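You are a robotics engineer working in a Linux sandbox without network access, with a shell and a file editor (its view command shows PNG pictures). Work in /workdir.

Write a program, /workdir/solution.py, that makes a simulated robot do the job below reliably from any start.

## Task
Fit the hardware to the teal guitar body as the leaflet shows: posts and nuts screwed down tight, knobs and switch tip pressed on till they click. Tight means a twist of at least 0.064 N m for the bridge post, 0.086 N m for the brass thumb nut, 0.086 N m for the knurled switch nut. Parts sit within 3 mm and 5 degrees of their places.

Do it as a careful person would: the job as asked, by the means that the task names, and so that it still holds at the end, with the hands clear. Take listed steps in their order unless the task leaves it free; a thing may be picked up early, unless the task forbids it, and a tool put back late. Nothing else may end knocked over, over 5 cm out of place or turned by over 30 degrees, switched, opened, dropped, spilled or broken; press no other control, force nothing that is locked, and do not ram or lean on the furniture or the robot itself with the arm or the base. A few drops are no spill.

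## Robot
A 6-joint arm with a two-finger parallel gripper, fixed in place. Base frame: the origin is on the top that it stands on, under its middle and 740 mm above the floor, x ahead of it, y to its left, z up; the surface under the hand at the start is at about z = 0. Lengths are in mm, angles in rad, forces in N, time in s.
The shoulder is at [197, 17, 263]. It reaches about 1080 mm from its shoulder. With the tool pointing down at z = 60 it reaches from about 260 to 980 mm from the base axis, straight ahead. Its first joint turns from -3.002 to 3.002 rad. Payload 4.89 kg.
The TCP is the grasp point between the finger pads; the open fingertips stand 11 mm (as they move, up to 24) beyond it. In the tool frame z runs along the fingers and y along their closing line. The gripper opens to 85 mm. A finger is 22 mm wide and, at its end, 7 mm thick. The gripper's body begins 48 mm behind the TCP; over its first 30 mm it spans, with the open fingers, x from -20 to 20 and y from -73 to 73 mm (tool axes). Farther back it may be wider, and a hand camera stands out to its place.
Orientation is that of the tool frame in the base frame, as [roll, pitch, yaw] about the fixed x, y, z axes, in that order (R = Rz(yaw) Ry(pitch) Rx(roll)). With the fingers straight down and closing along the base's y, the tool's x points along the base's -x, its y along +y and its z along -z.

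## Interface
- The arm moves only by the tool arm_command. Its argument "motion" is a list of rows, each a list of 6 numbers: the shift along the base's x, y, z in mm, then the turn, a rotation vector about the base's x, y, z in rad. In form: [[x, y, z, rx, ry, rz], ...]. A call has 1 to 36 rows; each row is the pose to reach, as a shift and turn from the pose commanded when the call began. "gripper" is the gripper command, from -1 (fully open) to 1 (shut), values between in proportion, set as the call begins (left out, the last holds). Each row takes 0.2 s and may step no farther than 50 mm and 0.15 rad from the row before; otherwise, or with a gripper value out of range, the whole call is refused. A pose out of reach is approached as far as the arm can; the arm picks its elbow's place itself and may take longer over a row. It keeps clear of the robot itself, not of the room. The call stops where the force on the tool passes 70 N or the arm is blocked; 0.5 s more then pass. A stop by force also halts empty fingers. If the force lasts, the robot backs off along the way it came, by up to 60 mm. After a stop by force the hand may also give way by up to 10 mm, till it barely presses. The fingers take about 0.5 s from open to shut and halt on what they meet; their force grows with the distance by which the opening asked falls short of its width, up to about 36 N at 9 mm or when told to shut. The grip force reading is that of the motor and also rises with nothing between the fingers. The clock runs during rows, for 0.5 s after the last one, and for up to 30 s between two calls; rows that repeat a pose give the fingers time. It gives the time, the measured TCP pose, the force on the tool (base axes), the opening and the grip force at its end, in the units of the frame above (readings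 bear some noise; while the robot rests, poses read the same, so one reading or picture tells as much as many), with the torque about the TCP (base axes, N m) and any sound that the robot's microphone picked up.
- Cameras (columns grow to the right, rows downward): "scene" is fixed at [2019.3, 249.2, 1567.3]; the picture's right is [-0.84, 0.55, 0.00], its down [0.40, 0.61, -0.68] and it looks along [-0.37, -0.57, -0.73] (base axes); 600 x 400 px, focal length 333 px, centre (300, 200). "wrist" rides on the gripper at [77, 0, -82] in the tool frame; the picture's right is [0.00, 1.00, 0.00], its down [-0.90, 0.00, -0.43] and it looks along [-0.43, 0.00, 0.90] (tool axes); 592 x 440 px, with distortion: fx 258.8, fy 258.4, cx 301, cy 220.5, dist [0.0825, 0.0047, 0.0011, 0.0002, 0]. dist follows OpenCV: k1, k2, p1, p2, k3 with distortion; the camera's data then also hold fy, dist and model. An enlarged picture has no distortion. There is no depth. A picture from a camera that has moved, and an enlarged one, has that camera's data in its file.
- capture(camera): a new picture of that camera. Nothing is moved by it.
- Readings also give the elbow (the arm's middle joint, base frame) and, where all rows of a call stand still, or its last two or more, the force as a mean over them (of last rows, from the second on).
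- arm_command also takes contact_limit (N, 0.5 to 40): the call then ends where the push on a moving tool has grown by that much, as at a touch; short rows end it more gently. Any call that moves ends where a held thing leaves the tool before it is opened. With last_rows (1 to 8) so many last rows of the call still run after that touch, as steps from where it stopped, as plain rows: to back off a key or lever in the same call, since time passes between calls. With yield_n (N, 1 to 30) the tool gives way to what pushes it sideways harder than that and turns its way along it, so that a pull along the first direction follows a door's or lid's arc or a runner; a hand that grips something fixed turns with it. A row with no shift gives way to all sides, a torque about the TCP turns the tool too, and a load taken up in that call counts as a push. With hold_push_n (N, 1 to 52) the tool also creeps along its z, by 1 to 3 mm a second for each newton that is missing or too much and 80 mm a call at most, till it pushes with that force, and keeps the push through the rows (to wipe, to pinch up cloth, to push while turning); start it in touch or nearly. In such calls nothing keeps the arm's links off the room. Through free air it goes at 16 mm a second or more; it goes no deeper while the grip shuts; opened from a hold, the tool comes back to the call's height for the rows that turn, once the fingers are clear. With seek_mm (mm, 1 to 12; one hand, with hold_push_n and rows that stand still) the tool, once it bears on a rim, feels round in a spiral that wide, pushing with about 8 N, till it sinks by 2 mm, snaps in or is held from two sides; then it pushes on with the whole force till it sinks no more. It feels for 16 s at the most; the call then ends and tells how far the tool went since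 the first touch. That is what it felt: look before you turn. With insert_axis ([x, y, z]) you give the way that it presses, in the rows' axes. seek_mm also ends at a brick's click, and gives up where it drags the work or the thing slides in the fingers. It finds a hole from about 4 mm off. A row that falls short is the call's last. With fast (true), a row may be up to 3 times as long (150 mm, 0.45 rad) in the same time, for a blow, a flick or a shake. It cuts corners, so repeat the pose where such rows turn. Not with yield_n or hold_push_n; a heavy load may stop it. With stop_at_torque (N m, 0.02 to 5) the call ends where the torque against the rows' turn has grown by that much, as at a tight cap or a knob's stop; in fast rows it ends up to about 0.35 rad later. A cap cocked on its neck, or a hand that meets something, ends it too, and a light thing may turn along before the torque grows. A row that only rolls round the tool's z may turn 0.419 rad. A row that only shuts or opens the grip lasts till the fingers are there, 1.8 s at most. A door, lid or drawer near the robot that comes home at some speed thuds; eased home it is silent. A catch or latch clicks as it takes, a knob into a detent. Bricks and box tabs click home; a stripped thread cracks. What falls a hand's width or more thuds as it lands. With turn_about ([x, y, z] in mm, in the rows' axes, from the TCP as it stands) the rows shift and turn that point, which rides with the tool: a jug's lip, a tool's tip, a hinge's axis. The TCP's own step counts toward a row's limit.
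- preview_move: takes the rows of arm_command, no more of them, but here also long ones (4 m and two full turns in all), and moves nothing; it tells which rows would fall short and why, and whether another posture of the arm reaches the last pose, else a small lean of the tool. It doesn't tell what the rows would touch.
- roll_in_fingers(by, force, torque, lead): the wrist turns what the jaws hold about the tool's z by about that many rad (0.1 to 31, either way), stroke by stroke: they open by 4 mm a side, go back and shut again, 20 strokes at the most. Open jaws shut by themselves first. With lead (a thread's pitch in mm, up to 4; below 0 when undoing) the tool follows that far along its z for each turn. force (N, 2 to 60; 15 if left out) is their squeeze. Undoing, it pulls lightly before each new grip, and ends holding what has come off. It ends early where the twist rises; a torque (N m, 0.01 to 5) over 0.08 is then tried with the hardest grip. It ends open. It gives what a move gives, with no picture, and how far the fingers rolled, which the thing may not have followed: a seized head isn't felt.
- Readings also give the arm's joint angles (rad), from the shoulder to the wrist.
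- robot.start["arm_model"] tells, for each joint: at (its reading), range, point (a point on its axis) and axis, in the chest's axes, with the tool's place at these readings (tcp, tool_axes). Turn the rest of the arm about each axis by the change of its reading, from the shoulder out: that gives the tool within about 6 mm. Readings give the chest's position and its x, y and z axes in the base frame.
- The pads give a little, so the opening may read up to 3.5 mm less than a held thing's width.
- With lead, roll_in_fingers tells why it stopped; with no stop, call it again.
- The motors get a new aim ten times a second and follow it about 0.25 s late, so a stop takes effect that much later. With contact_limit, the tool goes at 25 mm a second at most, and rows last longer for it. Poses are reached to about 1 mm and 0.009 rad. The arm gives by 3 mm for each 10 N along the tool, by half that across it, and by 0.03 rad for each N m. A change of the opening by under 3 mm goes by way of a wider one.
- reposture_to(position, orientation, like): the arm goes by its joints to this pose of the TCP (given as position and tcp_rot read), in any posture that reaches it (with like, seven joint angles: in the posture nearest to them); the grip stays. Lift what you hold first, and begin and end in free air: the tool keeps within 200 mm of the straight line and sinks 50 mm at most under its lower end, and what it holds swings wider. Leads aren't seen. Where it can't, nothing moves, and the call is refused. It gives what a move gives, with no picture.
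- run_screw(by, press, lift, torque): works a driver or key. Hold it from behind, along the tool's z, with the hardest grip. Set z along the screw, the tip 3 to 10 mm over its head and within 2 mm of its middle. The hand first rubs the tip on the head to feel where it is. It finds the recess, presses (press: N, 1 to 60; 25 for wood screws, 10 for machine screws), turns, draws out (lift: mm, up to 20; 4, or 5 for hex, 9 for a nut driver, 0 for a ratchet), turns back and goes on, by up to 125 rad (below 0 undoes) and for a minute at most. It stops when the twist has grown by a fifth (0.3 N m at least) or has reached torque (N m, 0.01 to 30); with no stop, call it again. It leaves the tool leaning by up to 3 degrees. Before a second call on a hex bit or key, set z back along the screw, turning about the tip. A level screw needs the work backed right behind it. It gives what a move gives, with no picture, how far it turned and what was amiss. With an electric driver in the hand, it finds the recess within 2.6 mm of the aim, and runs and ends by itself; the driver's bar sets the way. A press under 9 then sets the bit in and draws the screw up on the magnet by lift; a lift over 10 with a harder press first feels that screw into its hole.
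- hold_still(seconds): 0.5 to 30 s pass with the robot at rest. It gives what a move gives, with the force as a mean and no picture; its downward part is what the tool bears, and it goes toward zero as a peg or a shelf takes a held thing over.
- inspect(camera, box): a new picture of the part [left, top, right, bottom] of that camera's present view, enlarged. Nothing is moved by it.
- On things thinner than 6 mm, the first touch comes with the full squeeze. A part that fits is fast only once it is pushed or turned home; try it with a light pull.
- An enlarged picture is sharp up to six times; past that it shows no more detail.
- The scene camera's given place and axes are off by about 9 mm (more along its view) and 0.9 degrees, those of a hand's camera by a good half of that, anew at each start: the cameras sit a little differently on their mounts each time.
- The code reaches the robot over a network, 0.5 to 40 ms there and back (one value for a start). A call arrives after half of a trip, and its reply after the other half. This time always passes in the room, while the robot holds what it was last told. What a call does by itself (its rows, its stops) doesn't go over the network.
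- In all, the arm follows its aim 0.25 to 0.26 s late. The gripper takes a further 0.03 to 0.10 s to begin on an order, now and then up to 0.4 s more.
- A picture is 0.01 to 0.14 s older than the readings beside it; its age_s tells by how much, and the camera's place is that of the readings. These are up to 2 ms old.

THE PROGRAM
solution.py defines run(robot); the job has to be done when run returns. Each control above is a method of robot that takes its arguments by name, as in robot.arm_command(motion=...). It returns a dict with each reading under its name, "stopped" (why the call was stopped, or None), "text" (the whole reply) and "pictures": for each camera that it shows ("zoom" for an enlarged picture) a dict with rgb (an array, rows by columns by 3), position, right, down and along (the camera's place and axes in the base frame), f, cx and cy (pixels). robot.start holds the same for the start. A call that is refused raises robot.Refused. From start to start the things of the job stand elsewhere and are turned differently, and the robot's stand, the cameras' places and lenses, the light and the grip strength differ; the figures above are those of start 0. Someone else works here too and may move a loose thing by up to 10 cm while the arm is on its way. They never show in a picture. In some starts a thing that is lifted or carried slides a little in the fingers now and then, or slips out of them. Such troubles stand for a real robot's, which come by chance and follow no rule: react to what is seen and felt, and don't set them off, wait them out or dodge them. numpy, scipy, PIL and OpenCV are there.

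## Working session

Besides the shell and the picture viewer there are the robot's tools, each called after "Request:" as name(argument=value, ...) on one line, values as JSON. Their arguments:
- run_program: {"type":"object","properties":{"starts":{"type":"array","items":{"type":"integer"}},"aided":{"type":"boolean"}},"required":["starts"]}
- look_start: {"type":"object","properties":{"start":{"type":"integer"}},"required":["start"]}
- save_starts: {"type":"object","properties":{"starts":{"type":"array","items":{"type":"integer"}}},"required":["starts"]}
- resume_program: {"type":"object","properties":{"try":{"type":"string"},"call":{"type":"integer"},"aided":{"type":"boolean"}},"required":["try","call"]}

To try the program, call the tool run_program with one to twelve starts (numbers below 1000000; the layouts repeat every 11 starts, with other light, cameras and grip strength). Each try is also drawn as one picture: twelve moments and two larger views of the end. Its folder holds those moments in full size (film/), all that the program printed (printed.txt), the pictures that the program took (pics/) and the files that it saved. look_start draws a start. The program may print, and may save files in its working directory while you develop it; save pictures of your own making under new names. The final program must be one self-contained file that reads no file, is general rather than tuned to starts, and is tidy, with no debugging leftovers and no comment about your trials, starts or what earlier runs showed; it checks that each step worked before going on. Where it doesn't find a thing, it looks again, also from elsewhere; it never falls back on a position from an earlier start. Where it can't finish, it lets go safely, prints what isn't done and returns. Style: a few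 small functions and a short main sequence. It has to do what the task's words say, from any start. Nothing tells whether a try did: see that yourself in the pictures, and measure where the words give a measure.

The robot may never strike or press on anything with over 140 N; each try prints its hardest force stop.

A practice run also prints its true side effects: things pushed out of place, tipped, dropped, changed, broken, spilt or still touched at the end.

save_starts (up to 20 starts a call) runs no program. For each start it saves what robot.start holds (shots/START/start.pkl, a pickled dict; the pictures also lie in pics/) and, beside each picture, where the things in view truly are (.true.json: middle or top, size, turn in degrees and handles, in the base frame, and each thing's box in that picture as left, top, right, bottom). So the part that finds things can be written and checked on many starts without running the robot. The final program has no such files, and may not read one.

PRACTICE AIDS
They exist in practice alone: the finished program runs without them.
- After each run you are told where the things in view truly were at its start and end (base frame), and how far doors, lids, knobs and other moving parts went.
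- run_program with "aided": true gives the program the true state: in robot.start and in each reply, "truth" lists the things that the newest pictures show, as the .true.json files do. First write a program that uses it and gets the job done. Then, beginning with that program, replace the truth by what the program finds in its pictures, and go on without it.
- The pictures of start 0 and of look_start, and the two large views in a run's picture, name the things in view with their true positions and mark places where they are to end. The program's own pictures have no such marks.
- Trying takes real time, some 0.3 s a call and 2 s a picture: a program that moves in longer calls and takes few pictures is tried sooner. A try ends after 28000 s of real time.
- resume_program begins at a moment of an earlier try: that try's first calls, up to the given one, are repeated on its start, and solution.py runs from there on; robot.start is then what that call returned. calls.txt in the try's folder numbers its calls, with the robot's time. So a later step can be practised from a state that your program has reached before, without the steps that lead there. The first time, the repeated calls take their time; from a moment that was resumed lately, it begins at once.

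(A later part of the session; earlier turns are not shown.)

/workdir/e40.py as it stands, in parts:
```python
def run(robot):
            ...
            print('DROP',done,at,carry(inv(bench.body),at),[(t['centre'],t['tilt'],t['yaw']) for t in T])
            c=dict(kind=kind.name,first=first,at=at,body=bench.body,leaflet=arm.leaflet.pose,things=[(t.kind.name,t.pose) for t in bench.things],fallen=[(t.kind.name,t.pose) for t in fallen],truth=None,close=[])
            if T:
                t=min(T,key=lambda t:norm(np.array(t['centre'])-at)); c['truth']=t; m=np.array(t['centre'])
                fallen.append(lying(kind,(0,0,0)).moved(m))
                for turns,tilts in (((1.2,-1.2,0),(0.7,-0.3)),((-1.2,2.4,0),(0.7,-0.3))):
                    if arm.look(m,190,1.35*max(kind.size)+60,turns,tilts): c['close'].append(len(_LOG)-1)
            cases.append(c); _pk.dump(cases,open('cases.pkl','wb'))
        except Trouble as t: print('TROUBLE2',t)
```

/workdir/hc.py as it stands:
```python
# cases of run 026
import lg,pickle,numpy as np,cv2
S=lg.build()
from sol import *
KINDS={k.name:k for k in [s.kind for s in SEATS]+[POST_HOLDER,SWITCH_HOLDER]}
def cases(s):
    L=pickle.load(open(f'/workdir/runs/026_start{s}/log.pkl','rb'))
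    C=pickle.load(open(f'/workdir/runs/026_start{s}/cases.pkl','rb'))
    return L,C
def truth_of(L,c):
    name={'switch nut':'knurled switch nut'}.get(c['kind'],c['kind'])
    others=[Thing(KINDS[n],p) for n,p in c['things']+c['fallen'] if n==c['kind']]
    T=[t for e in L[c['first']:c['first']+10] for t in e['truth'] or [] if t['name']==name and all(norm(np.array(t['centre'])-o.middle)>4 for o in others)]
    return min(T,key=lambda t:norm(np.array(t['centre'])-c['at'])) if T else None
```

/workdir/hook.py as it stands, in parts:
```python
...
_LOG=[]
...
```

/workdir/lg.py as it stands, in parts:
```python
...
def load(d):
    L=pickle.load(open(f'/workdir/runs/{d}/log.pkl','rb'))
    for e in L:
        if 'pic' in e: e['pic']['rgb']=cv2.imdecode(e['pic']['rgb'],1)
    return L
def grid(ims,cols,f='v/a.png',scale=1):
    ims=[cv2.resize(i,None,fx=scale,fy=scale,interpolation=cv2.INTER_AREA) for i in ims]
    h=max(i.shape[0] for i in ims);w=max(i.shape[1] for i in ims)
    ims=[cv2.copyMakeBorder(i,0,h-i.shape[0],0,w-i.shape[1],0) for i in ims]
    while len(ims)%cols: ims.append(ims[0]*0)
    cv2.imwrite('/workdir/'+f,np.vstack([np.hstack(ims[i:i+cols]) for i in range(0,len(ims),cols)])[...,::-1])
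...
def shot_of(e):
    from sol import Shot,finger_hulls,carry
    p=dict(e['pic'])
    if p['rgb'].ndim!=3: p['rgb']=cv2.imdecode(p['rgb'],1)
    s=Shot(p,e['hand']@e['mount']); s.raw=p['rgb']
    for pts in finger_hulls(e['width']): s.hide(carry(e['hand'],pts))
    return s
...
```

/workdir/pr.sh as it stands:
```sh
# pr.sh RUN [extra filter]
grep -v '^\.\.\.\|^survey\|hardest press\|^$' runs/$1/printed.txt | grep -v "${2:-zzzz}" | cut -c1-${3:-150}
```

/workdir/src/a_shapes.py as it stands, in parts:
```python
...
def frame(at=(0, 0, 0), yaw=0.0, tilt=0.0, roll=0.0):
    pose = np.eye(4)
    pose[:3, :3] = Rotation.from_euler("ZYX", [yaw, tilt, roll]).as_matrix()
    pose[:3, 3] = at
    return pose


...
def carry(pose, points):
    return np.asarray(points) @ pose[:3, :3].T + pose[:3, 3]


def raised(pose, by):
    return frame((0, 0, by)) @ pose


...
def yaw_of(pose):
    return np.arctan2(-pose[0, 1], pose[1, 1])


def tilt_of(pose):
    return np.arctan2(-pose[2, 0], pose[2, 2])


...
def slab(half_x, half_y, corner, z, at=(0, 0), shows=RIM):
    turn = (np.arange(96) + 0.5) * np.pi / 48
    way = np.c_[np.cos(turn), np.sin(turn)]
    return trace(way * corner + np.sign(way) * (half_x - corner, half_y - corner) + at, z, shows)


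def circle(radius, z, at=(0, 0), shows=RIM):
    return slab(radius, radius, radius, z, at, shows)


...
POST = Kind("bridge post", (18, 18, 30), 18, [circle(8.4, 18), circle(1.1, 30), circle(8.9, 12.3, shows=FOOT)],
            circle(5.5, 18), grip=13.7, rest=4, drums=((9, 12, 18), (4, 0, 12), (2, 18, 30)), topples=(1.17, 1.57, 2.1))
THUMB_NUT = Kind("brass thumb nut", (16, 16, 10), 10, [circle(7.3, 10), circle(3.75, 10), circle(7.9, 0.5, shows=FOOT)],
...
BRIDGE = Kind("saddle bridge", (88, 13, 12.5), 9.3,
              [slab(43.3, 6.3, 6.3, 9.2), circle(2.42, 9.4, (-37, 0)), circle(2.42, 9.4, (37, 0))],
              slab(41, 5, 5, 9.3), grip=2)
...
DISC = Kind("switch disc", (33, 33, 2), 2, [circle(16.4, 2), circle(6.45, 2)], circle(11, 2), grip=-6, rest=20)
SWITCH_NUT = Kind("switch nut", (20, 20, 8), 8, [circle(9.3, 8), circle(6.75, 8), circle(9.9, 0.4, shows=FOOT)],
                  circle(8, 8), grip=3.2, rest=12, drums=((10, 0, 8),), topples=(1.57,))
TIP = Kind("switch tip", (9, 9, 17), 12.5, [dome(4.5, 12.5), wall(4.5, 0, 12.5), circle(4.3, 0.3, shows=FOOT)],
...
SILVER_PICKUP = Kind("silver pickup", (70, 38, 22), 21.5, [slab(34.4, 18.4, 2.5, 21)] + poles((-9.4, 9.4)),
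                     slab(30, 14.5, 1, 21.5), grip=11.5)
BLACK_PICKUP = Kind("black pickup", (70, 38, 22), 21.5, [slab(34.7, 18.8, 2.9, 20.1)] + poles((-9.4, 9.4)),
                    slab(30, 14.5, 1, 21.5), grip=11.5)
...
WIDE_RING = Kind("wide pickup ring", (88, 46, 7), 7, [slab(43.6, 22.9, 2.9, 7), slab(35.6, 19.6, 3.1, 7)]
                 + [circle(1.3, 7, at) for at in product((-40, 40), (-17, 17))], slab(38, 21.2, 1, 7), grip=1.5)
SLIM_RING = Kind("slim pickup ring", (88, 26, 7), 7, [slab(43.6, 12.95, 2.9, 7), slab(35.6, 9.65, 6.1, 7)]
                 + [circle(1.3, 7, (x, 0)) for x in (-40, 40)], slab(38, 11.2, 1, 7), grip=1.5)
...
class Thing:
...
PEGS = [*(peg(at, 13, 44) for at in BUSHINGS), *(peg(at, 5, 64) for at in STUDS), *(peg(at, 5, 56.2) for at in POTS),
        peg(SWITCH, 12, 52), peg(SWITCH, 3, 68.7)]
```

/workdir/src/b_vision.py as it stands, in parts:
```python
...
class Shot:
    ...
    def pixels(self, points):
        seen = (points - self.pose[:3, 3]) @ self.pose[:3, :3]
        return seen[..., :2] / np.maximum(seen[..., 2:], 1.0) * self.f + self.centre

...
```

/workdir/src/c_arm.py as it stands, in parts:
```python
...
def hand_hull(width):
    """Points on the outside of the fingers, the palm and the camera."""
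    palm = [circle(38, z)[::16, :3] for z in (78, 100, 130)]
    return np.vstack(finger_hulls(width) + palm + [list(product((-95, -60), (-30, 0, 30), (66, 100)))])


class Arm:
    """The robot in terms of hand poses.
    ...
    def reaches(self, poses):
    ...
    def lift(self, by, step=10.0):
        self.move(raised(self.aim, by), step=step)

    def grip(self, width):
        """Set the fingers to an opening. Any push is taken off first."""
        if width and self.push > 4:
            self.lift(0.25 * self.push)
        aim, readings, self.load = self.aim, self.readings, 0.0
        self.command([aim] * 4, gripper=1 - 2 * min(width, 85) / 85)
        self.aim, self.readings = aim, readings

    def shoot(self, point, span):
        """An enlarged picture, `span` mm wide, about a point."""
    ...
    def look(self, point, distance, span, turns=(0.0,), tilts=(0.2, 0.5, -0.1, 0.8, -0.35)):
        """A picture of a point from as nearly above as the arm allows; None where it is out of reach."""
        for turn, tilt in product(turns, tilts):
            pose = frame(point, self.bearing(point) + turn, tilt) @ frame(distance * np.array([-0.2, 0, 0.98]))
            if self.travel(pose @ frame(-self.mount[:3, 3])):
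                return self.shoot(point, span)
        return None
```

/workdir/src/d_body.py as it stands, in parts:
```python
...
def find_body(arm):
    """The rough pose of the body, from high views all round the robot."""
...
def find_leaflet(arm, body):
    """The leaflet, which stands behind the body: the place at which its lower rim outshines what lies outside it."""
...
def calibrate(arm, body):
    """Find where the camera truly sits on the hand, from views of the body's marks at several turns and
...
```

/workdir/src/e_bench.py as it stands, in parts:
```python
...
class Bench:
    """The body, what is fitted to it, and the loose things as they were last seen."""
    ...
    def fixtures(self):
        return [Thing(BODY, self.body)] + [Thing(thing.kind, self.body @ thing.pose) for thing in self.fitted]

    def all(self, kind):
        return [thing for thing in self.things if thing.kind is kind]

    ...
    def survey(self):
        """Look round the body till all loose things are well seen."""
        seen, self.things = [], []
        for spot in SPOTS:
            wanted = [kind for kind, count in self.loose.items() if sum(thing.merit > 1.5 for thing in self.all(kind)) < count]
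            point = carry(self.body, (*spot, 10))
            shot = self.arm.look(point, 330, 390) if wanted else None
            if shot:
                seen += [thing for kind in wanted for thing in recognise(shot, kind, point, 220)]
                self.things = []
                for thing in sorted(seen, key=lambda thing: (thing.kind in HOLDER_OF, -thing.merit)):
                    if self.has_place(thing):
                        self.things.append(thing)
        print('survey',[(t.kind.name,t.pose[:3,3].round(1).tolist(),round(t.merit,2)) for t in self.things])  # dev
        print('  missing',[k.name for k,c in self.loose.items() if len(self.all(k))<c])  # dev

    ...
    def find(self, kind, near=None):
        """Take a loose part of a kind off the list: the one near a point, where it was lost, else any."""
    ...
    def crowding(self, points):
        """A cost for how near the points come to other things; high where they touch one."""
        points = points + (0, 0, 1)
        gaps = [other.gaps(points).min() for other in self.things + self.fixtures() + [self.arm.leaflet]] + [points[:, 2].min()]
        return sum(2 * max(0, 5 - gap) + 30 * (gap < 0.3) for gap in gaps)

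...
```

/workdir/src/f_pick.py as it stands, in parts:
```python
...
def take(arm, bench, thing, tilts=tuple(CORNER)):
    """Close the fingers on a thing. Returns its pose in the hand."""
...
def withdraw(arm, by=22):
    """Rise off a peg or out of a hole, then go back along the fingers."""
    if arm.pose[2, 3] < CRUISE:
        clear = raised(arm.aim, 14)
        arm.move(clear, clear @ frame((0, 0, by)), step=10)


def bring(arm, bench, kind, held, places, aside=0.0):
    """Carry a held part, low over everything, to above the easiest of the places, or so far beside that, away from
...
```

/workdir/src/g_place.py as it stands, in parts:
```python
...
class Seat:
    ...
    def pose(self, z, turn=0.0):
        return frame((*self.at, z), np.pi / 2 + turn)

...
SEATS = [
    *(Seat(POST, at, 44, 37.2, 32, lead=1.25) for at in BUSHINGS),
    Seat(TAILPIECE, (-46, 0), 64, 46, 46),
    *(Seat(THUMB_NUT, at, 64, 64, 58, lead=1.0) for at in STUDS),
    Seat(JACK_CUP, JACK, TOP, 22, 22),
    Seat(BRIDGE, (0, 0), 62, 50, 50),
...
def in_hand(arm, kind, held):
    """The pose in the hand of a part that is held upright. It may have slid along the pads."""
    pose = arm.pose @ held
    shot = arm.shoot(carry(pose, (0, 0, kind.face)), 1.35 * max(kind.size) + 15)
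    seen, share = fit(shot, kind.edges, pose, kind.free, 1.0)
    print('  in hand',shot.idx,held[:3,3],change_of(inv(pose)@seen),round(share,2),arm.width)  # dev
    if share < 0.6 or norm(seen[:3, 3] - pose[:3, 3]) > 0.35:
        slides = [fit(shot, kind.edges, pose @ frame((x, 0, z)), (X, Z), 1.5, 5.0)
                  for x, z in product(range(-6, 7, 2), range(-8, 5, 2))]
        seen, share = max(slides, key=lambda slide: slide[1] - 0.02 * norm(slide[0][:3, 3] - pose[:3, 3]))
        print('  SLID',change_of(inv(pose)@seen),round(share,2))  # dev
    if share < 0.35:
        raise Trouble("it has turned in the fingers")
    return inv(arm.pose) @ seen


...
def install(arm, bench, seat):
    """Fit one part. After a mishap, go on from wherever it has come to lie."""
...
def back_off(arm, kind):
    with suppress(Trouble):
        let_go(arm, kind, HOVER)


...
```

```bash
cd /workdir && python - <<'E'
from hc import *
ims=[]
for s,n in ((132,3),(134,3),(137,3),(139,3),(140,3),(142,3),(133,0),(134,1),(135,0),(140,1),(141,1),(137,4)):
    L,C=cases(s); c=C[n]; t=truth_of(L,c); m=np.array(t['centre'],float)
    tiles=[lg.shot_of(e) for e in L[c['first']+1:c['first']+10]]
    sh=min(tiles,key=lambda x:norm(x.pixels(m)-(296,220)))
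    for x in [sh]+[lg.shot_of(L[i]) for i in c['close'][:1]]:
        u=x.pixels(m); sc=x.f/norm(m-x.pose[:3,3]); h=26*sc
        M=np.array([[240/(2*h),0,120-u[0]*240/(2*h)],[0,240/(2*h),120-u[1]*240/(2*h)]])
        ims.append(cv2.warpAffine(x.raw,M,(240,240),flags=cv2.INTER_CUBIC))
lg.grid(ims,6)
E
```

```text
(no output)
```

View /workdir/v/a.png

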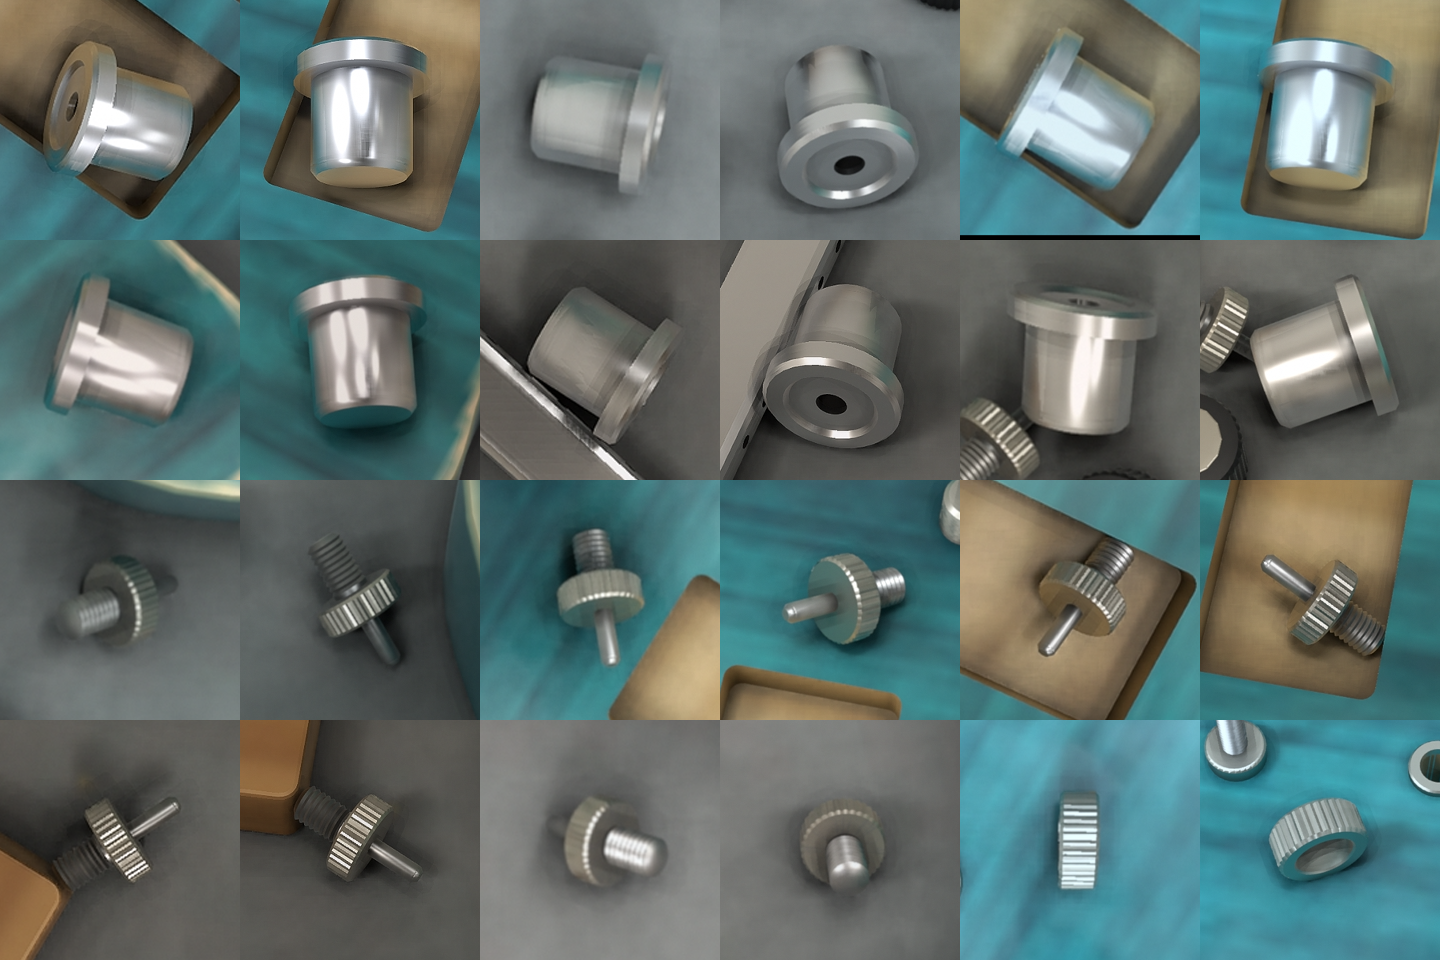

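```bash
cd /workdir && bash pr.sh 027_start151 | sed -n '/===== bridge post (0, -37)/,/===== tailp/p' | grep -v 'lead' | head -70;  bash pr.sh 027_start151 | grep '=====\|  body\|reloc' | cut -c1-90 | awk '/=====/{print; n=0} !/=====/{if(n++<1)print}' | head -30; python - <<'E'
import pickle,numpy as np
L=pickle.load(open('/workdir/runs/027_start151/log.pkl','rb'))
last={}
for i,e in enumerate(L[:330]):
    for t in e['truth'] or []:
        if t['name'] in('bridge post','teal guitar body'):
            k=(t['name'],tuple(t['centre']),t['tilt'],t['yaw'])
            if k not in last: last[k]=1; print(i,e['clock'],k)
E
```

```text
===== bridge post (0, -37) 285.0
  grip 4.0 of 4.0 yaw -90 tilt -0.0 [ 0.    0.   37.92] clear 88
  measure 20 [ 0.03 -0.05  0.  ] 0.0 1.57
  measure 21 [0.14 0.1  0.  ] 0.0 1.39
  width 17.5 0.1 [-0.12  0.34 -0.32]
  measure 22 [-0.21  0.05  0.  ] 0.0 1.35
   >> 305.2 stopped in row 17: the held thing left the tool; the commanded pose is now the measured one
bridge post: it slipped out of the fingers, trying again
  TROUBLE at 305.2 [528.1 280.   89.4] [528.01 279.71  66.8 ]
    both 33 [454.17 352.93  -5.73] -0.0 0.0 0 0.23 bottom -20.7
    both 34 [509.39 384.25 -14.37] -0.0 0.0 0 0.25 bottom -29.4
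    both 35 [576.08 248.94  51.49] -2.1 0.0 0 0.49 bottom 42.4
    both 36 [457.85 349.66   8.72] -0.0 0.0 0 0.24 bottom -6.3
  missing ['bridge post']
    both 55 [565.84 380.14 -22.24] -0.0 0.0 0 0.25 bottom -37.2
    both 56 [620.15 362.64  22.24] -0.0 0.0 0 0.23 bottom 7.2
    both 57 [498.48 365.79 -30.19] -0.0 0.0 0 0.26 bottom -45.2
    both 58 [617.64 363.01  35.17] -0.0 0.0 0 0.26 bottom 20.2
    both 69 [578.76 225.11   6.86] -0.0 0.0 0 0.42 bottom -8.1
    both 70 [576.74 250.43  46.93] -2.1 0.0 0 0.38 bottom 37.8
    both 81 [468.75 339.84  29.83] -0.0 0.0 0 0.2 bottom 14.8
    both 82 [469.56 339.42  26.94] -0.0 0.0 0 0.22 bottom 11.9
    both 83 [466.33 340.29  35.74] -0.0 0.0 0 0.23 bottom 20.7
    both 84 [466.13 340.31  36.19] -0.0 0.0 0 0.26 bottom 21.2
    both 95 [353.31 256.37  34.91] -1.57 0.0 -1 0.32 bottom 25.9
    both 96 [408.95 151.16  40.66] -1.57 0.0 -81 0.18 bottom 31.7
    both 97 [352.81 250.74  42.17] -1.57 0.0 4 0.32 bottom 33.2
    both 98 [406.12 152.46  62.34] -1.57 0.0 -82 0.17 bottom 53.3
    both 109 [736.57 363.03  16.91] -1.57 0.0 5 0.53 bottom 7.9
  grip 46.1 of 46.1 yaw 5 tilt -0.37 [18.15  0.   28.11] clear 96
  measure 110 [-10.31  -6.63   0.  ] 15.24 0.31
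bridge post: it is not where it was expected, trying again
  TROUBLE at 911.7 [703.1 362.2  92.2] [736.57 363.03  16.91]
    both 121 [778.86 323.54   5.74] -0.0 0.0 0 0.41 bottom -9.3
    both 122 [778.87 323.52   5.64] -0.0 0.0 0 0.44 bottom -9.4
    both 123 [731.93 411.06  24.25] -1.57 0.0 6 0.51 bottom 15.3
  grip 6.9 of 6.9 yaw 6 tilt -0.37 [18.15  0.   28.11] clear 103
  measure 124 [-5.96 -8.35 -0.  ] -1.51 0.2
bridge post: it is not where it was expected, trying again
  TROUBLE at 1011.0 [698.1 409.5  98.5] [731.93 411.06  24.25]
    both 135 [717.95 372.61  11.61] -1.57 0.0 -169 0.36 bottom 2.6
    both 136 [713.46 410.58  29.89] -1.57 0.0 -174 0.28 bottom 20.9
    both 137 [802.78 402.14   1.82] -0.0 0.0 0 0.32 bottom -13.2
    both 138 [713.39 409.55  -1.37] -1.57 0.0 -174 0.4 bottom -10.4
  missing ['bridge post']
    both 157 [736.52 364.4   -8.  ] -1.57 0.0 6 0.63 bottom -17.0
    both 158 [736.63 362.95 -16.93] -1.57 0.0 7 0.4 bottom -25.9
    both 159 [779.02 323.43   5.74] -0.0 0.0 0 0.4 bottom -9.3
    both 160 [714.85 404.6   22.64] -1.57 0.0 -174 0.47 bottom 13.6
    both 171 [564.09 379.99 -17.56] -0.0 0.0 0 0.24 bottom -32.6
    both 172 [620.03 362.77  22.3 ] -0.0 0.0 0 0.23 bottom 7.3
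    both 173 [498.29 365.64 -28.96] -0.0 0.0 0 0.21 bottom -44.0
    both 174 [617.75 363.25  35.78] -0.0 0.0 0 0.28 bottom 20.8
    both 205 [576.77 224.95  14.38] -0.0 0.0 0 0.38 bottom -0.6
    both 206 [576.43 248.74  51.26] -2.1 0.0 0 0.49 bottom 42.1
    both 237 [467.05 340.27  33.32] -0.0 0.0 0 0.19 bottom 18.3
    both 238 [472.21 338.9   16.36] -0.0 0.0 0 0.19 bottom 1.4
    both 239 [470.5  339.4   20.44] -0.0 0.0 0 0.21 bottom 5.4
    both 240 [467.47 340.46  33.58] -0.0 0.0 0 0.26 bottom 18.6
    both 251 [411.44 150.31  27.06] -1.57 0.0 -82 0.15 bottom 18.1
    both 252 [352.79 259.26  40.52] -1.57 0.0 3 0.27 bottom 31.5
    both 253 [353.39 262.26  32.37] -1.57 0.0 0 0.33 bottom 23.4
    both 254 [288.02  70.29 -10.98] -1.17 0.0 72 0.26 bottom -20.3
    both 265 [132.39 364.64   9.89] -0.0 0.0 0 0.26 bottom -5.1
    both 266 [132.52 364.74  10.45] -0.0 0.0 0 0.33 bottom -4.6
    both 267 [109.64 413.18  11.  ] -0.0 0.0 0 0.29 bottom -4.0
    both 268 [223.21 352.48  33.47] -0.0 0.0 0 0.18 bottom 18.5
    both 289 [ 32.25 362.51  14.58] -1.57 0.0 -148 0.25 bottom 5.6
    both 290 [ 31.99 363.03  11.87] -1.57 0.0 -148 0.25 bottom 2.9
    both 291 [ 74.16 298.18 -12.45] -1.57 0.0 38 0.3 bottom -21.5
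===== bridge post (0, 37) 75.0
  body 18 [-0.09  0.02] 0.0 0.84 [530.01 259.92] 179.87
===== bridge post (0, -37) 285.0
===== tailpiece (-46, 0) 3637.0
  body 531 [ 0.27 -0.19] 0.04 0.88 [529.75 260.1 ] 179.91
===== brass thumb nut (-46, 41) 4264.8
  body 620 [-0.29  0.7 ] -0.29 0.76 [527.48 253.22] 178.39
===== brass thumb nut (-46, -41) 4450.1
  body 625 [ 0.45 -0.14] 0.06 0.8 [527.03 253.37] 178.45
===== jack cup (-114, -52) 4623.8
  body 630 [ 0.8 -0.7] 0.08 0.81 [526.25 254.09] 178.53
===== saddle bridge (0, 0) 4659.7
  body 636 [-0.22  0.48] -0.0 0.99 [526.46 253.61] 178.53
===== switch disc (186, 80) 4694.4
  body 642 [-0.37  0.42] 0.07 0.69 [526.82 253.18] 178.6
===== switch nut (186, 80) 4740.4
  body 648 [-0.12 -0.05] 0.1 0.72 [526.94 253.23] 178.7
===== silver pickup (50, 0) 4936.6
  body 656 [0.86 0.17] -0.23 0.74 [526.07 253.08] 178.47
===== slim white pickup (105, 0) 4977.2
===== black pickup (160, 0) 6157.8
  body 986 [-0.51  0.16] 0.0 0.5 [526.58 252.9 ] 178.47
===== wide pickup ring (50, 0) 6209.8
  body 992 [ 1.31 -0.78] 0.03 0.41 [525.29 253.72] 178.5
===== slim pickup ring (105, 0) 6256.1
  body 998 [-0.04  0.8 ] -0.11 0.59 [525.31 252.92] 178.39
===== wide pickup ring (160, 0) 7262.8
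  body 1217 [0.54 0.24] 0.11 0.58 [522.21 262.23] 175.98
===== switch tip (186, 80) 7315.7
  body 1223 [ 0.81 -4.59] 1.25 0.74 [521.72 266.87] 177.23
0 5.3 ('bridge post', (793.0, 118.0, 19.0), 0, 165.0)
0 5.3 ('bridge post', (752.0, 129.0, 19.0), 0, 165.0)
0 5.3 ('teal guitar body', (479.0, 262.0, 35.0), 0, -180.0)
17 158.7 ('bridge post', (792.0, 118.0, 19.0), 0, 165.0)
18 165.6 ('bridge post', (530.0, 204.0, 67.0), 1, 165.0)
19 168.2 ('bridge post', (530.0, 223.0, 67.0), 0, 164.0)
20 290.9 ('bridge post', (530.0, 223.0, 47.0), 0, 167.0)
20 290.9 ('teal guitar body', (479.0, 262.0, 35.0), 0, 180.0)
23 314.8 ('bridge post', (576.0, 249.0, 51.0), 121, 11.0)
```

```bash
cd /workdir && python - <<'E'
from hc import *
import collections
L,C=cases(135)
c=C[5]
for e in L[c['first']:c['first']+4]: print(len(e['truth']),[t['name'][:9] for t in e['truth']])
print(collections.Counter(len(e['truth']) for e in L))
print(L[c['first']+5]['truth'][-1])
E
ls runs/027_start143; head -c 600 runs/027_start143/calls.txt; bash pr.sh 027_start148 | sed -n '/===== slim white/,/===== black/p' | grep -v 'lead\|both' | head -20
```

```text
16 ['black pic', 'wide pick', 'slim whit', 'slim pick', 'silver pi', 'wide pick', 'saddle br', 'tailpiece', 'jack cup', 'switch di', 'bridge po', 'bridge po', 'brass thu', 'brass thu', 'control k', 'control k']
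16 ['black pic', 'wide pick', 'slim whit', 'slim pick', 'silver pi', 'wide pick', 'saddle br', 'tailpiece', 'jack cup', 'switch di', 'bridge po', 'bridge po', 'brass thu', 'brass thu', 'control k', 'control k']
16 ['black pic', 'wide pick', 'slim whit', 'slim pick', 'silver pi', 'wide pick', 'saddle br', 'tailpiece', 'jack cup', 'switch di', 'bridge po', 'bridge po', 'brass thu', 'brass thu', 'control k', 'control k']
16 ['black pic', 'wide pick', 'slim whit', 'slim pick', 'silver pi', 'wide pick', 'saddle br', 'tailpiece', 'jack cup', 'switch di', 'bridge po', 'bridge po', 'brass thu', 'brass thu', 'control k', 'control k']
Counter({16: 173})
{'name': 'control knob', 'centre': [306.0, -736.0, 8.0], 'size': [24.0, 24.0, 16.0], 'yaw': 120.0, 'tilt': 0, 'foot_top_z': [0.0, 16.0]}
calls.txt
cmd.pkl
film
film.png
log.pkl
pics
printed.txt
solution.py
1 1.8 s arm_command
2 1.8 s preview_move
3 5.7 s arm_command
4 5.7 s inspect
5 8.1 s preview_move
6 11.0 s arm_command
7 11.0 s inspect
8 18.4 s preview_move
9 21.5 s arm_command
10 21.5 s inspect
11 24.5 s preview_move
12 27.0 s arm_command
13 27.0 s inspect
14 29.9 s preview_move
15 34.0 s arm_command
16 34.0 s inspect
17 37.1 s preview_move
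18 40.4 s arm_command
19 40.4 s inspect
20 43.5 s preview_move
21 49.0 s arm_command
22 52.7 s arm_command
23 52.7 s inspect
24 55.8 s preview_move
25 58.9 s arm_command
26 58.9 s inspect
27 61.9 s preview_move
28 66.0 s arm_command
29 66.0 s inspect
30 ===== slim white pickup (105, 0) 1312.1
  grip 0.3 of 0.3 yaw -161 tilt -0.0 [ 0.    0.   35.72] clear 133
  measure 88 [-0.42  0.55 -0.  ] -0.01 1.62
  measure 89 [ 0.11  0.04 -0.  ] 0.02 1.61
  width 17.9 0.39 [ 0.7   0.16 -0.02]
  measure 90 [0.23 0.16 0.  ] 0.08 1.42
slim white pickup: it slipped out of the fingers, trying again
  TROUBLE at 1333.7 [427.  -67.7  72.3] [426.53 -67.7   47.6 ]
  missing ['slim white pickup']
  grip 40.0 of 40.0 yaw 177 tilt -0.0 [ 0.    0.   35.72] clear 133
  measure 124 [ 0.14  0.2  -0.  ] 0.31 1.09
slim white pickup: the fingers met something on their way down, trying again
  TROUBLE at 1542.8 [ 443.7 -132.9   45.8] [ 442.92 -131.17   11.45]
  grip 41.3 of 41.3 yaw 177 tilt -0.0 [10.   -0.   35.72] clear 133
  measure 136 [-0.07  0.06  0.  ] 0.19 1.06
slim white pickup: the fingers met something on their way down, trying again
  TROUBLE at 1599.3 [ 452.9 -131.8   45.9] [ 442.73 -131.55   11.18]
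  grip 40.0 of 40.0 yaw 178 tilt -0.0 [ 0.    0.   35.72] clear 133
  measure 148 [-0.29  0.16  0.  ] -0.14 1.18
slim white pickup: the fingers met something on their way down, trying again
```

```bash
cd /workdir && python - <<'E'
import re
p='src/a_shapes.py'; s=open(p).read()
s=s.replace("circle(5.5, 18), grip=13.7,","circle(5.5, 18), grip=12.9,")
s=s.replace("circle(8, 8), grip=3.2,","circle(8, 8), grip=2.6,")
s=s.replace("[slab(43.3, 6.3, 6.3, 9.2),","[slab(43.5, 6.42, 6.42, 9.2),")
open(p,'w').write(s)
p='src/e_bench.py'; s=open(p).read()
s=s.replace("""        seen, self.things = [], []
        for spot""","""        seen, self.things = [], []
        self.arm.grip(85)
        for spot""")
open(p,'w').write(s)
p='src/g_place.py'; s=open(p).read()
s=s.replace("product(range(-6, 7, 2), range(-8, 5, 2))","product(range(-6, 7, 2), range(-8, 3, 2))")
open(p,'w').write(s)
E
cat > e41.py <<'E'
def run(robot):
    arm=Arm(robot); rng=np.random.default_rng(int(arm.lens['rgb'].sum()))
    body=find_body(arm); arm.rear=body[:3,1]; arm.leaflet=find_leaflet(arm,body)
    bench=Bench(arm,calibrate(arm,body),[s.kind for s in SEATS]); bench.survey()
    pre=[[9,11],[9],[]][rng.integers(3)]
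    for n in pre: install(arm,bench,SEATS[n])
    order=[0,1,2,3,5,6,8,10,15,16,int(rng.choice([12,13,14])),int(rng.choice([7,13,12] if 11 in pre else [11]))]
    cases=[]; fallen=[]
    for n in order:
        seat=SEATS[n]; kind=seat.kind; print('=====',kind.name,arm.reply['clock'])
        try:
            if not bench.all(kind): continue
            thing=bench.find(kind)
            try: held=take(arm,bench,thing)
            except Trouble as t: print('take',t); back_off(arm,kind); continue
            withdraw(arm)
            move=arm.move
            def half(*poses,**k): move(*poses[:max(int(len(poses)*rng.uniform(0.1,1.05)),1)],**k)
            arm.move=half
            try: bring(arm,bench,kind,held,[bench.body@seat.pose(seat.rests,t) for t in kind.turns])
            finally: del arm.move
            about=arm.pose@held; big=rng.random()<0.6 and kind not in (WIDE_RING,SLIM_RING,DISC,SILVER_PICKUP,BLACK_PICKUP)
            if big:
                t0=tilt_of(inv(held))
                turn=frame(tilt=0.7 if t0<0.1 else -0.7) if kind.round else frame(roll=rng.choice([-0.7,0.7]))
                goal=raised(frame(about[:3,3],yaw_of(arm.pose))@turn@inv(frame(about[:3,3],yaw_of(arm.pose)))@arm.pose,14)
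                if arm.reaches([raised(arm.pose,14),goal]) and bench.crowding(carry(goal,hand_hull(50)))<5: arm.move(raised(arm.pose,14),goal)
            at=(arm.pose@held)[:3,3]
        except Trouble as t:
            print('TROUBLE',t); at=arm.pose[:3,3].copy()
        try:
            arm.grip(kind.size[1]+14); arm.lift(60); arm.grip(85)
            point=np.r_[at[:2]+rng.uniform(-25,25,2),20]
            name={'switch nut':'knurled switch nut'}.get(kind.name,kind.name)
            c=dict(kind=kind.name,at=at,point=point,body=bench.body,leaflet=arm.leaflet.pose,things=[(t.kind.name,t.pose) for t in bench.things],fitted=[(t.kind.name,t.pose) for t in bench.fitted[len(PEGS):]],fallen=[(t.kind.name,t.pose) for t in fallen],truth=None,views=[])
            for turn,tilt in ((0,0.2),(1.2,0.7),(-1.2,0.7),(0,-0.3),(0,0.7),(1.2,-0.3),(-1.2,-0.3),(2.4,0.7),(-2.4,0.7)):
                if len(c['views'])==4: break
                if not arm.look(point,300,300,(turn,),(tilt,)): continue
                v=dict(wide=len(_LOG)-1,pose=(turn,tilt),tiles=[],close=None)
                T=[t for t in _LOG[-1]['truth'] if t['name']==name and all(norm(np.array(t['centre'])-o.middle)>4 for o in bench.things+fallen+bench.fixtures())]
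                if T and not c['truth']: c['truth']=min(T,key=lambda t:norm(np.array(t['centre'])-at))
                cam=arm.pose@arm.mount
                for a,b in product((-62,62),(-44,44)):
                    arm.shoot(point+a*cam[:3,0]+b*cam[:3,1],180); v['tiles'].append(len(_LOG)-1)
                if c['truth']: arm.shoot(np.array(c['truth']['centre'],float),1.35*max(kind.size)+60); v['close']=len(_LOG)-1
                c['views'].append(v)
            t=c['truth']; print('DROP',at,carry(inv(bench.body),at),t and (t['centre'],t['tilt'],t['yaw']),[v['pose'] for v in c['views']])
            if t: fallen.append(Thing(kind,frame(t['centre'],np.radians(t['yaw']-90))@frame((0,0,-kind.size[2]/2))))
            cases.append(c); _pk.dump(cases,open('cases.pkl','wb'))
        except Trouble as t: print('TROUBLE2',t)
E
bash dv.sh e41.py && python -c "import solution"
```

```text
(no output)
```

Request:
run_program(starts=[154,155,156,157,158,159,160,162], aided=true)

```text
start 154: the program ran to its end; ended at 826 s after 837 calls; force stops 0; side effects: none; picture: runs/028_start154/film.png
truly, at the start (base frame, mm): black pickup middle [426.0, -169.0, 11.0], turned 95.0 degrees; wide pickup ring middle [312.0, -147.0, 4.0], turned 88.0 degrees; slim white pickup middle [452.0, -58.0, 11.0], turned 97.0 degrees; silver pickup middle [425.0, 6.0, 11.0], turned 87.0 degrees; wide pickup ring middle [295.0, -17.0, 4.0], turned 82.0 degrees; tailpiece middle [397.0, -754.0, 6.0], turned 71.0 degrees
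truly, at the end (base frame, mm): black pickup middle [310.0, -320.0, 43.0], turned 90.0 degrees; wide pickup ring middle [312.0, -147.0, 4.0], turned 88.0 degrees; slim white pickup middle [457.0, -189.0, 11.0], turned -89.0 degrees; slim pickup ring middle [345.0, -180.0, 7.0], turned -79.0 degrees; silver pickup middle [310.0, -430.0, 43.0], turned 90.0 degrees; wide pickup ring middle [327.0, -393.0, 52.0], turned 80.0 degrees; saddle bridge middle [346.0, -549.0, 48.0], turned 92.0 degrees; tailpiece middle [338.0, -597.0, 48.0], turned 91.0 degrees; bridge post middle [273.0, -480.0, 52.0], turned 103.0 degrees; control knob middle [303.0, -681.0, 8.0], turned 89.0 degrees; knurled switch nut middle [245.0, -198.0, 4.0], turned 81.0 degrees; switch tip middle [233.0, -256.0, 46.0], turned 73.0 degrees; switch parts holder middle [193.0, -74.0, 12.0], turned 86.0 degrees; teal guitar body middle [312.0, -429.0, 35.0], turned 90.0 degrees; leaflet middle [18.0, -475.0, 133.0], turned 74.0 degrees
......................................................................................................................................................................................................................................................................................................................................................................................................................................................................................................................................................................................................................................................................................................................................................................................................................................................................................................................................................................................................................................................................................................................................................................................................................................................................................................................................................................................................................................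.............................................................................................................................................................................................................................................................................................................................................................................................................................................................................................................................................................................................................................................................................................................................................................................................................................................................................................................................................................................................................................................................................................................................................................

start 155: the program ran to its end; ended at 722 s after 744 calls; force stops 0; side effects: none; picture: runs/028_start155/film.png
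truly, at the start (base frame, mm): black pickup middle [450.0, -164.0, 11.0], turned 98.0 degrees; wide pickup ring middle [279.0, -172.0, 4.0], turned 76.0 degrees; slim white pickup middle [455.0, -116.0, 11.0], turned 88.0 degrees; slim pickup ring middle [309.0, -81.0, 4.0], turned 92.0 degrees; silver pickup middle [438.0, 11.0, 11.0], turned 108.0 degrees; wide pickup ring middle [292.0, 0.0, 4.0], turned 121.0 degrees; saddle bridge middle [389.0, -696.0, 6.0], turned 111.0 degrees; tailpiece middle [404.0, -746.0, 6.0], turned 93.0 degrees; jack cup middle [398.0, -826.0, 13.0], turned 67.0 degrees; switch disc middle [181.0, -119.0, 21.0], turned 89.0 degrees; bridge post middle [126.0, -752.0, 19.0], turned 66.0 degrees; bridge post middle [141.0, -713.0, 19.0], turned 66.0 degrees; brass thumb nut middle [113.0, -792.0, 21.0], turned 70.0 degrees; brass thumb nut middle [99.0, -832.0, 21.0], turned 71.0 degrees; control knob middle [261.0, -702.0, 8.0], turned 54.0 degrees; control knob middle [208.0, -673.0, 8.0], turned 117.0 degrees
truly, at the end (base frame, mm): black pickup middle [310.0, -320.0, 43.0], turned 90.0 degrees; wide pickup ring middle [307.0, -257.0, 46.0], turned 81.0 degrees; slim white pickup middle [310.0, -376.0, 47.0], turned 90.0 degrees; slim pickup ring middle [309.0, -81.0, 4.0], turned 92.0 degrees; silver pickup middle [310.0, -430.0, 43.0], turned 90.0 degrees; wide pickup ring middle [292.0, 0.0, 4.0], turned 121.0 degrees; saddle bridge middle [351.0, -590.0, 48.0], turned 9.0 degrees; tailpiece middle [321.0, -760.0, 6.0], turned 94.0 degrees; jack cup middle [354.0, -563.0, 55.0], turned 2.0 degrees; bridge post middle [231.0, -524.0, 51.0], turned 79.0 degrees; bridge post middle [296.0, -571.0, 57.0], turned 88.0 degrees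; brass thumb nut middle [249.0, -596.0, 47.0], turned 98.0 degrees; brass thumb nut middle [99.0, -832.0, 21.0], turned 71.0 degrees; control knob middle [278.0, -690.0, 8.0], turned 50.0 degrees; control knob middle [208.0, -673.0, 8.0], turned 117.0 degrees; control knob middle [237.0, -833.0, 8.0], turned 79.0 degrees
............................................................................................................................................................................................................................................................................................................................................................................................................................................................................................................................................................................................................................................................................................................................................................................................................................................................................................................................................................................................................................................................................................................................................................................................................................................................................................................................................................................................................................................................................................................................................................................................................................................................................................................................................................................................................................................................................................................................................................................................................................................................................................................................................................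.......................................................................................................................................................................................................................................................................................................................................................................................................................................

start 156: the program ran to its end; ended at 698 s after 730 calls; force stops 0; side effects: none; picture: runs/028_start156/film.png
truly, at the start (base frame, mm): black pickup middle [435.0, -162.0, 11.0], turned 91.0 degrees; wide pickup ring middle [287.0, -148.0, 4.0], turned 95.0 degrees; slim white pickup middle [436.0, -97.0, 11.0], turned 78.0 degrees; slim pickup ring middle [301.0, -68.0, 4.0], turned 110.0 degrees; silver pickup middle [450.0, -10.0, 11.0], turned 107.0 degrees; wide pickup ring middle [326.0, 19.0, 4.0], turned 107.0 degrees; tailpiece middle [394.0, -755.0, 6.0], turned 70.0 degrees; teal guitar body middle [312.0, -429.0, 35.0], turned 90.0 degrees
truly, at the end (base frame, mm): black pickup middle [324.0, -308.0, 53.0], turned 90.0 degrees; wide pickup ring middle [305.0, -178.0, 4.0], turned 91.0 degrees; slim white pickup middle [415.0, -207.0, 11.0], turned 83.0 degrees; silver pickup middle [450.0, -10.0, 11.0], turned 107.0 degrees; wide pickup ring middle [326.0, 19.0, 4.0], turned 107.0 degrees; tailpiece middle [309.0, -555.0, 48.0], turned -91.0 degrees; jack cup middle [323.0, -767.0, 13.0], turned -2.0 degrees; bridge post middle [230.0, -561.0, 57.0], turned 109.0 degrees; brass thumb nut middle [135.0, -826.0, 21.0], turned 110.0 degrees; control knob middle [246.0, -690.0, 8.0], turned 103.0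 degrees; control knob middle [300.0, -675.0, 8.0], turned 62.0 degrees; control knob middle [284.0, -734.0, 8.0], turned 31.0 degrees; teal guitar body middle [312.0, -429.0, 35.0], turned 90.0 degrees; switch parts holder middle [175.0, -71.0, 12.0], turned 76.0 degrees; leaflet middle [-7.0, -422.0, 133.0], turned 77.0 degrees
....................................................................................................................................................................................................................................................................................................................................................................................................................................................................................................................................................................................................................................................................................................................................................................................................................................................................................................................................................................................................................................................................................................................................................................................................................................................................................................................................................................................................................................................................................................................................................................................................................................................................................................................................................................................................................................................................................................................................................................................................................................................................................................................................................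...............................................................................................................................................................................................................................................................................................................................................................................................................................................

start 157: the program ran to its end; ended at 759 s after 776 calls; force stops 0; side effects: none; picture: runs/028_start157/film.png
truly, at the start (base frame, mm): black pickup middle [424.0, -172.0, 11.0], turned 107.0 degrees; wide pickup ring middle [323.0, -150.0, 3.0], turned 93.0 degrees; slim white pickup middle [408.0, -83.0, 11.0], turned 82.0 degrees; slim pickup ring middle [308.0, -68.0, 3.0], turned 101.0 degrees; silver pickup middle [427.0, 7.0, 11.0], turned 67.0 degrees; wide pickup ring middle [314.0, 8.0, 3.0], turned 77.0 degrees; tailpiece middle [393.0, -736.0, 6.0], turned 79.0 degrees; teal guitar body middle [312.0, -429.0, 34.0], turned 90.0 degrees; switch parts holder middle [191.0, -80.0, 12.0], turned 117.0 degrees
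truly, at the end (base frame, mm): black pickup middle [326.0, -304.0, 57.0], turned 92.0 degrees; wide pickup ring middle [339.0, -337.0, 46.0], turned 90.0 degrees; slim white pickup middle [317.0, -382.0, 53.0], turned 60.0 degrees; silver pickup middle [310.0, -427.0, 43.0], turned -90.0 degrees; wide pickup ring middle [314.0, 8.0, 3.0], turned 77.0 degrees; saddle bridge middle [307.0, -505.0, 48.0], turned -87.0 degrees; tailpiece middle [310.0, -522.0, 52.0], turned 91.0 degrees; jack cup middle [433.0, -753.0, 13.0], turned 90.0 degrees; bridge post middle [347.0, -476.0, 52.0], turned 104.0 degrees; bridge post middle [205.0, -601.0, 57.0], turned 112.0 degrees; brass thumb nut middle [179.0, -733.0, 5.0], turned 100.0 degrees; brass thumb nut middle [160.0, -818.0, 21.0], turned 112.0 degrees; control knob middle [306.0, -736.0, 8.0], turned 120.0 degrees; control knob middle [251.0, -740.0, 8.0], turned 72.0 degrees; knurled switch nut middle [246.0, -274.0, 46.0], turned 118.0 degrees; switch tip middle [228.0, -257.0, 46.0], turned 91.0 degrees
............................................................................................................................................................................................................................................................................................................................................................................................................................................................................................................................................................................................................................................................................................................................................................................................................................................................................................................................................................................................................................................................................................................................................................................................................................................................................................................................................................................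.......................................................................................................................................................................................................................................................................................................................................................................................................................................................................................................................................................................................................................................................................................................................................................................................................................................................................................................................................................................................................................................................................................................................................................................................................................

start 158: the program crashed; ended at 4 s after 3 calls; force stops 0; side effects: none; picture: runs/028_start158/film.png
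truly, at the start (base frame, mm): black pickup middle [198.0, 405.0, 11.0], turned -172.0 degrees; wide pickup ring middle [226.0, 281.0, 4.0], turned -179.0 degrees; slim white pickup middle [130.0, 392.0, 11.0], turned -169.0 degrees; silver pickup middle [50.0, 390.0, 11.0], turned -163.0 degrees; wide pickup ring middle [42.0, 267.0, 4.0], turned -176.0 degrees; saddle bridge middle [744.0, 351.0, 6.0], turned -180.0 degrees; tailpiece middle [806.0, 346.0, 6.0], turned 168.0 degrees; jack cup middle [905.0, 347.0, 13.0], turned -172.0 degrees; bridge post middle [689.0, 57.0, 19.0], turned -177.0 degrees; brass thumb nut middle [730.0, 60.0, 21.0], turned -177.0 degrees; brass thumb nut middle [772.0, 62.0, 21.0], turned -177.0 degrees; control knob middle [727.0, 271.0, 8.0], turned -174.0 degrees; control knob middle [749.0, 157.0, 8.0], turned -153.0 degrees; control knob middle [808.0, 197.0, 8.0], turned 163.0 degrees; leaflet middle [392.0, -19.0, 133.0], turned 180.0 degrees; post holder middle [709.0, 58.0, 11.0], turned -177.0 degrees
truly, at the end (base frame, mm): black pickup middle [198.0, 405.0, 11.0], turned -172.0 degrees; wide pickup ring middle [226.0, 281.0, 4.0], turned -179.0 degrees; slim white pickup middle [130.0, 392.0, 11.0], turned -169.0 degrees; silver pickup middle [50.0, 390.0, 11.0], turned -163.0 degrees; wide pickup ring middle [42.0, 267.0, 4.0], turned -176.0 degrees; saddle bridge middle [744.0, 351.0, 6.0], turned -180.0 degrees; tailpiece middle [806.0, 346.0, 6.0], turned 168.0 degrees; jack cup middle [905.0, 347.0, 13.0], turned -172.0 degrees; bridge post middle [689.0, 57.0, 19.0], turned -177.0 degrees; bridge post middle [647.0, 55.0, 19.0], turned -177.0 degrees; brass thumb nut middle [730.0, 60.0, 21.0], turned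 -177.0 degrees; brass thumb nut middle [772.0, 62.0, 21.0], turned -177.0 degrees; control knob middle [727.0, 271.0, 8.0], turned -174.0 degrees; control knob middle [749.0, 157.0, 8.0], turned -153.0 degrees; control knob middle [808.0, 197.0, 8.0], turned 163.0 degrees; control knob middle [870.0, 208.0, 8.0], turned 173.0 degrees
...................................................................................................................................................................................................................................................................................................................................................................................................................................................................................................................................................................................................................................................................................................................................................................................................................................................................................................................................................................................................................................................................................................................................................................................................................................................................................................................................................................................................................................
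Traceback (most recent call last):
  File "solution.py", line 1359, in run
    try: _run2(robot)
         ~~~~~^^^^^^^
  File "solution.py", line 1339, in run
    try: _run(robot)
         ~~~~^^^^^^^
  File "solution.py", line 1268, in run
    body=find_body(arm); arm.rear=body[:3,1]; arm.leaflet=find_leaflet(arm,body)
  File "solution.py", line 707, in find_body
    shot = arm.look(spot, 480, 2000)
  File "solution.py", line 694, in look
    if self.travel(pose @ frame(-self.mount[:3, 3])):
       ~~~~~~~~~~~^^^^^^^^^^^^^^^^^^^^^^^^^^^^^^^^^^
  File "solution.py", line 629, in travel
    self.move(*way)
    ~~~~~~~~~^^^^^^
  File "solution.py", line 640, in move
    raise Trouble(f"a move ended early ({self.stopped or 'out of reach'})")
<run_path>.Trouble: a move ended early (stopped in row 3: the arm was blocked (forearm on something outside); the commanded pose is now the measured one)

start 159: the program ran to its end; ended at 816 s after 849 calls; force stops 0; side effects: none; picture: runs/028_start159/film.png
truly, at the start (base frame, mm): black pickup middle [442.0, -141.0, 11.0], turned 88.0 degrees; wide pickup ring middle [340.0, -180.0, 3.0], turned 95.0 degrees; slim white pickup middle [427.0, -67.0, 11.0], turned 109.0 degrees; silver pickup middle [430.0, 0.0, 11.0], turned 96.0 degrees; wide pickup ring middle [310.0, -24.0, 3.0], turned 99.0 degrees; tailpiece middle [425.0, -730.0, 6.0], turned 92.0 degrees
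truly, at the end (base frame, mm): black pickup middle [309.0, -320.0, 43.0], turned 90.0 degrees; wide pickup ring middle [320.0, -287.0, 52.0], turned 89.0 degrees; slim white pickup middle [337.0, -358.0, 51.0], turned 154.0 degrees; slim pickup ring middle [301.0, -93.0, 3.0], turned 88.0 degrees; silver pickup middle [310.0, -430.0, 43.0], turned 90.0 degrees; wide pickup ring middle [333.0, -55.0, 3.0], turned 90.0 degrees; switch disc middle [200.0, -135.0, 21.0], turned 95.0 degrees; knurled switch nut middle [251.0, -129.0, 4.0], turned 98.0 degrees; switch tip middle [223.0, -295.0, 75.0], turned 99.0 degrees; switch parts holder middle [196.0, -93.0, 12.0], turned 95.0 degrees; teal guitar body middle [312.0, -429.0, 34.0], turned 90.0 degrees
..................................................................................................................................................................................................................................................................................................................................................................................................................................................................................................................................................................................................................................................................................................................................................................................................................................................................................................................................................................................................................................................................................................................................................................................................................................................................................................................................................................................................................................................................................................................................................................................................................................................................................................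.................................................................................................................................................................................................................................................................................................................................................................................................................................................................................................................................................................................................................................................................................................................................................................................................................................................................................................

start 160: the program ran to its end; ended at 709 s after 756 calls; force stops 0; side effects: none; picture: runs/028_start160/film.png
truly, at the start (base frame, mm): black pickup middle [451.0, -165.0, 11.0], turned 103.0 degrees; wide pickup ring middle [315.0, -178.0, 4.0], turned 80.0 degrees; slim white pickup middle [433.0, -105.0, 11.0], turned 81.0 degrees; silver pickup middle [410.0, -11.0, 11.0], turned 101.0 degrees; wide pickup ring middle [293.0, -22.0, 4.0], turned 92.0 degrees
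truly, at the end (base frame, mm): black pickup middle [451.0, -165.0, 11.0], turned 103.0 degrees; wide pickup ring middle [315.0, -178.0, 4.0], turned 80.0 degrees; slim white pickup middle [432.0, -124.0, 11.0], turned 82.0 degrees; slim pickup ring middle [313.0, -102.0, 4.0], turned 113.0 degrees; silver pickup middle [410.0, -11.0, 11.0], turned 101.0 degrees; wide pickup ring middle [333.0, -80.0, 7.0], turned 84.0 degrees; switch parts holder middle [186.0, -77.0, 12.0], turned 74.0 degrees; teal guitar body middle [312.0, -429.0, 35.0], turned 90.0 degrees
...................................................................................................................................................................................................................................................................................................................................................................................................................................................................................................................................................................................................................................................................................................................................................................................................................................................................................................................................................................................................................................................................................................................................................................................................................................................................................................................................................................................................................................................................................................................................................................................................................................................................................................................................................................................................................................................................................................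................................................................................................................................................................................................................................................................................................................................................................................................................................................................................................................................................................................................................................................................................................

start 162: the program ran to its end; ended at 736 s after 731 calls; force stops 0; side effects: none; picture: runs/028_start162/film.png
truly, at the start (base frame, mm): black pickup middle [227.0, 377.0, 11.0], turned -164.0 degrees; wide pickup ring middle [198.0, 267.0, 4.0], turned 172.0 degrees; slim white pickup middle [124.0, 388.0, 11.0], turned -154.0 degrees; slim pickup ring middle [140.0, 260.0, 4.0], turned -180.0 degrees; silver pickup middle [42.0, 387.0, 11.0], turned -148.0 degrees; wide pickup ring middle [65.0, 268.0, 4.0], turned -142.0 degrees; saddle bridge middle [724.0, 394.0, 6.0], turned -173.0 degrees; tailpiece middle [790.0, 364.0, 6.0], turned 164.0 degrees; jack cup middle [889.0, 387.0, 13.0], turned 179.0 degrees; bridge post middle [793.0, 118.0, 19.0], turned 165.0 degrees; bridge post middle [752.0, 129.0, 19.0], turned 165.0 degrees; brass thumb nut middle [833.0, 107.0, 21.0], turned 165.0 degrees; brass thumb nut middle [874.0, 95.0, 21.0], turned 165.0 degrees; control knob middle [726.0, 218.0, 8.0], turned -178.0 degrees; control knob middle [798.0, 248.0, 8.0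], turned 166.0 degrees; control knob middle [904.0, 297.0, 8.0], turned -154.0 degrees
truly, at the end (base frame, mm): black pickup middle [275.0, 349.0, 11.0], turned -167.0 degrees; wide pickup ring middle [198.0, 267.0, 4.0], turned 172.0 degrees; slim white pickup middle [433.0, 265.0, 51.0], turned 180.0 degrees; slim pickup ring middle [418.0, 261.0, 54.0], turned 175.0 degrees; silver pickup middle [480.0, 261.0, 43.0], turned -180.0 degrees; wide pickup ring middle [65.0, 268.0, 4.0], turned -142.0 degrees; saddle bridge middle [628.0, 324.0, 50.0], turned -177.0 degrees; tailpiece middle [576.0, 260.0, 52.0], turned 180.0 degrees; jack cup middle [609.0, 288.0, 55.0], turned 148.0 degrees; switch tip middle [344.0, 180.0, 78.0], turned -178.0 degrees; switch parts holder middle [151.0, 168.0, 12.0], turned -178.0 degrees; teal guitar body middle [479.0, 262.0, 35.0], turned -180.0 degrees; leaflet middle [388.0, -63.0, 133.0], turned 162.0 degrees
................................................................................................................................................................................................................................................................................................................................................................................................................................................................................................................................................................................................................................................................................................................................................................................................................................................................................................................................................................................................................................................................................................................................................................................................................................................................................................................................................................................................................................................................................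...................................................................................................................................................................................................................................................................................................................................................................................................................................................................................................................................................................................................................................................................................................................................................................................................................................................................................................................................................................................................................................................................................................................
```

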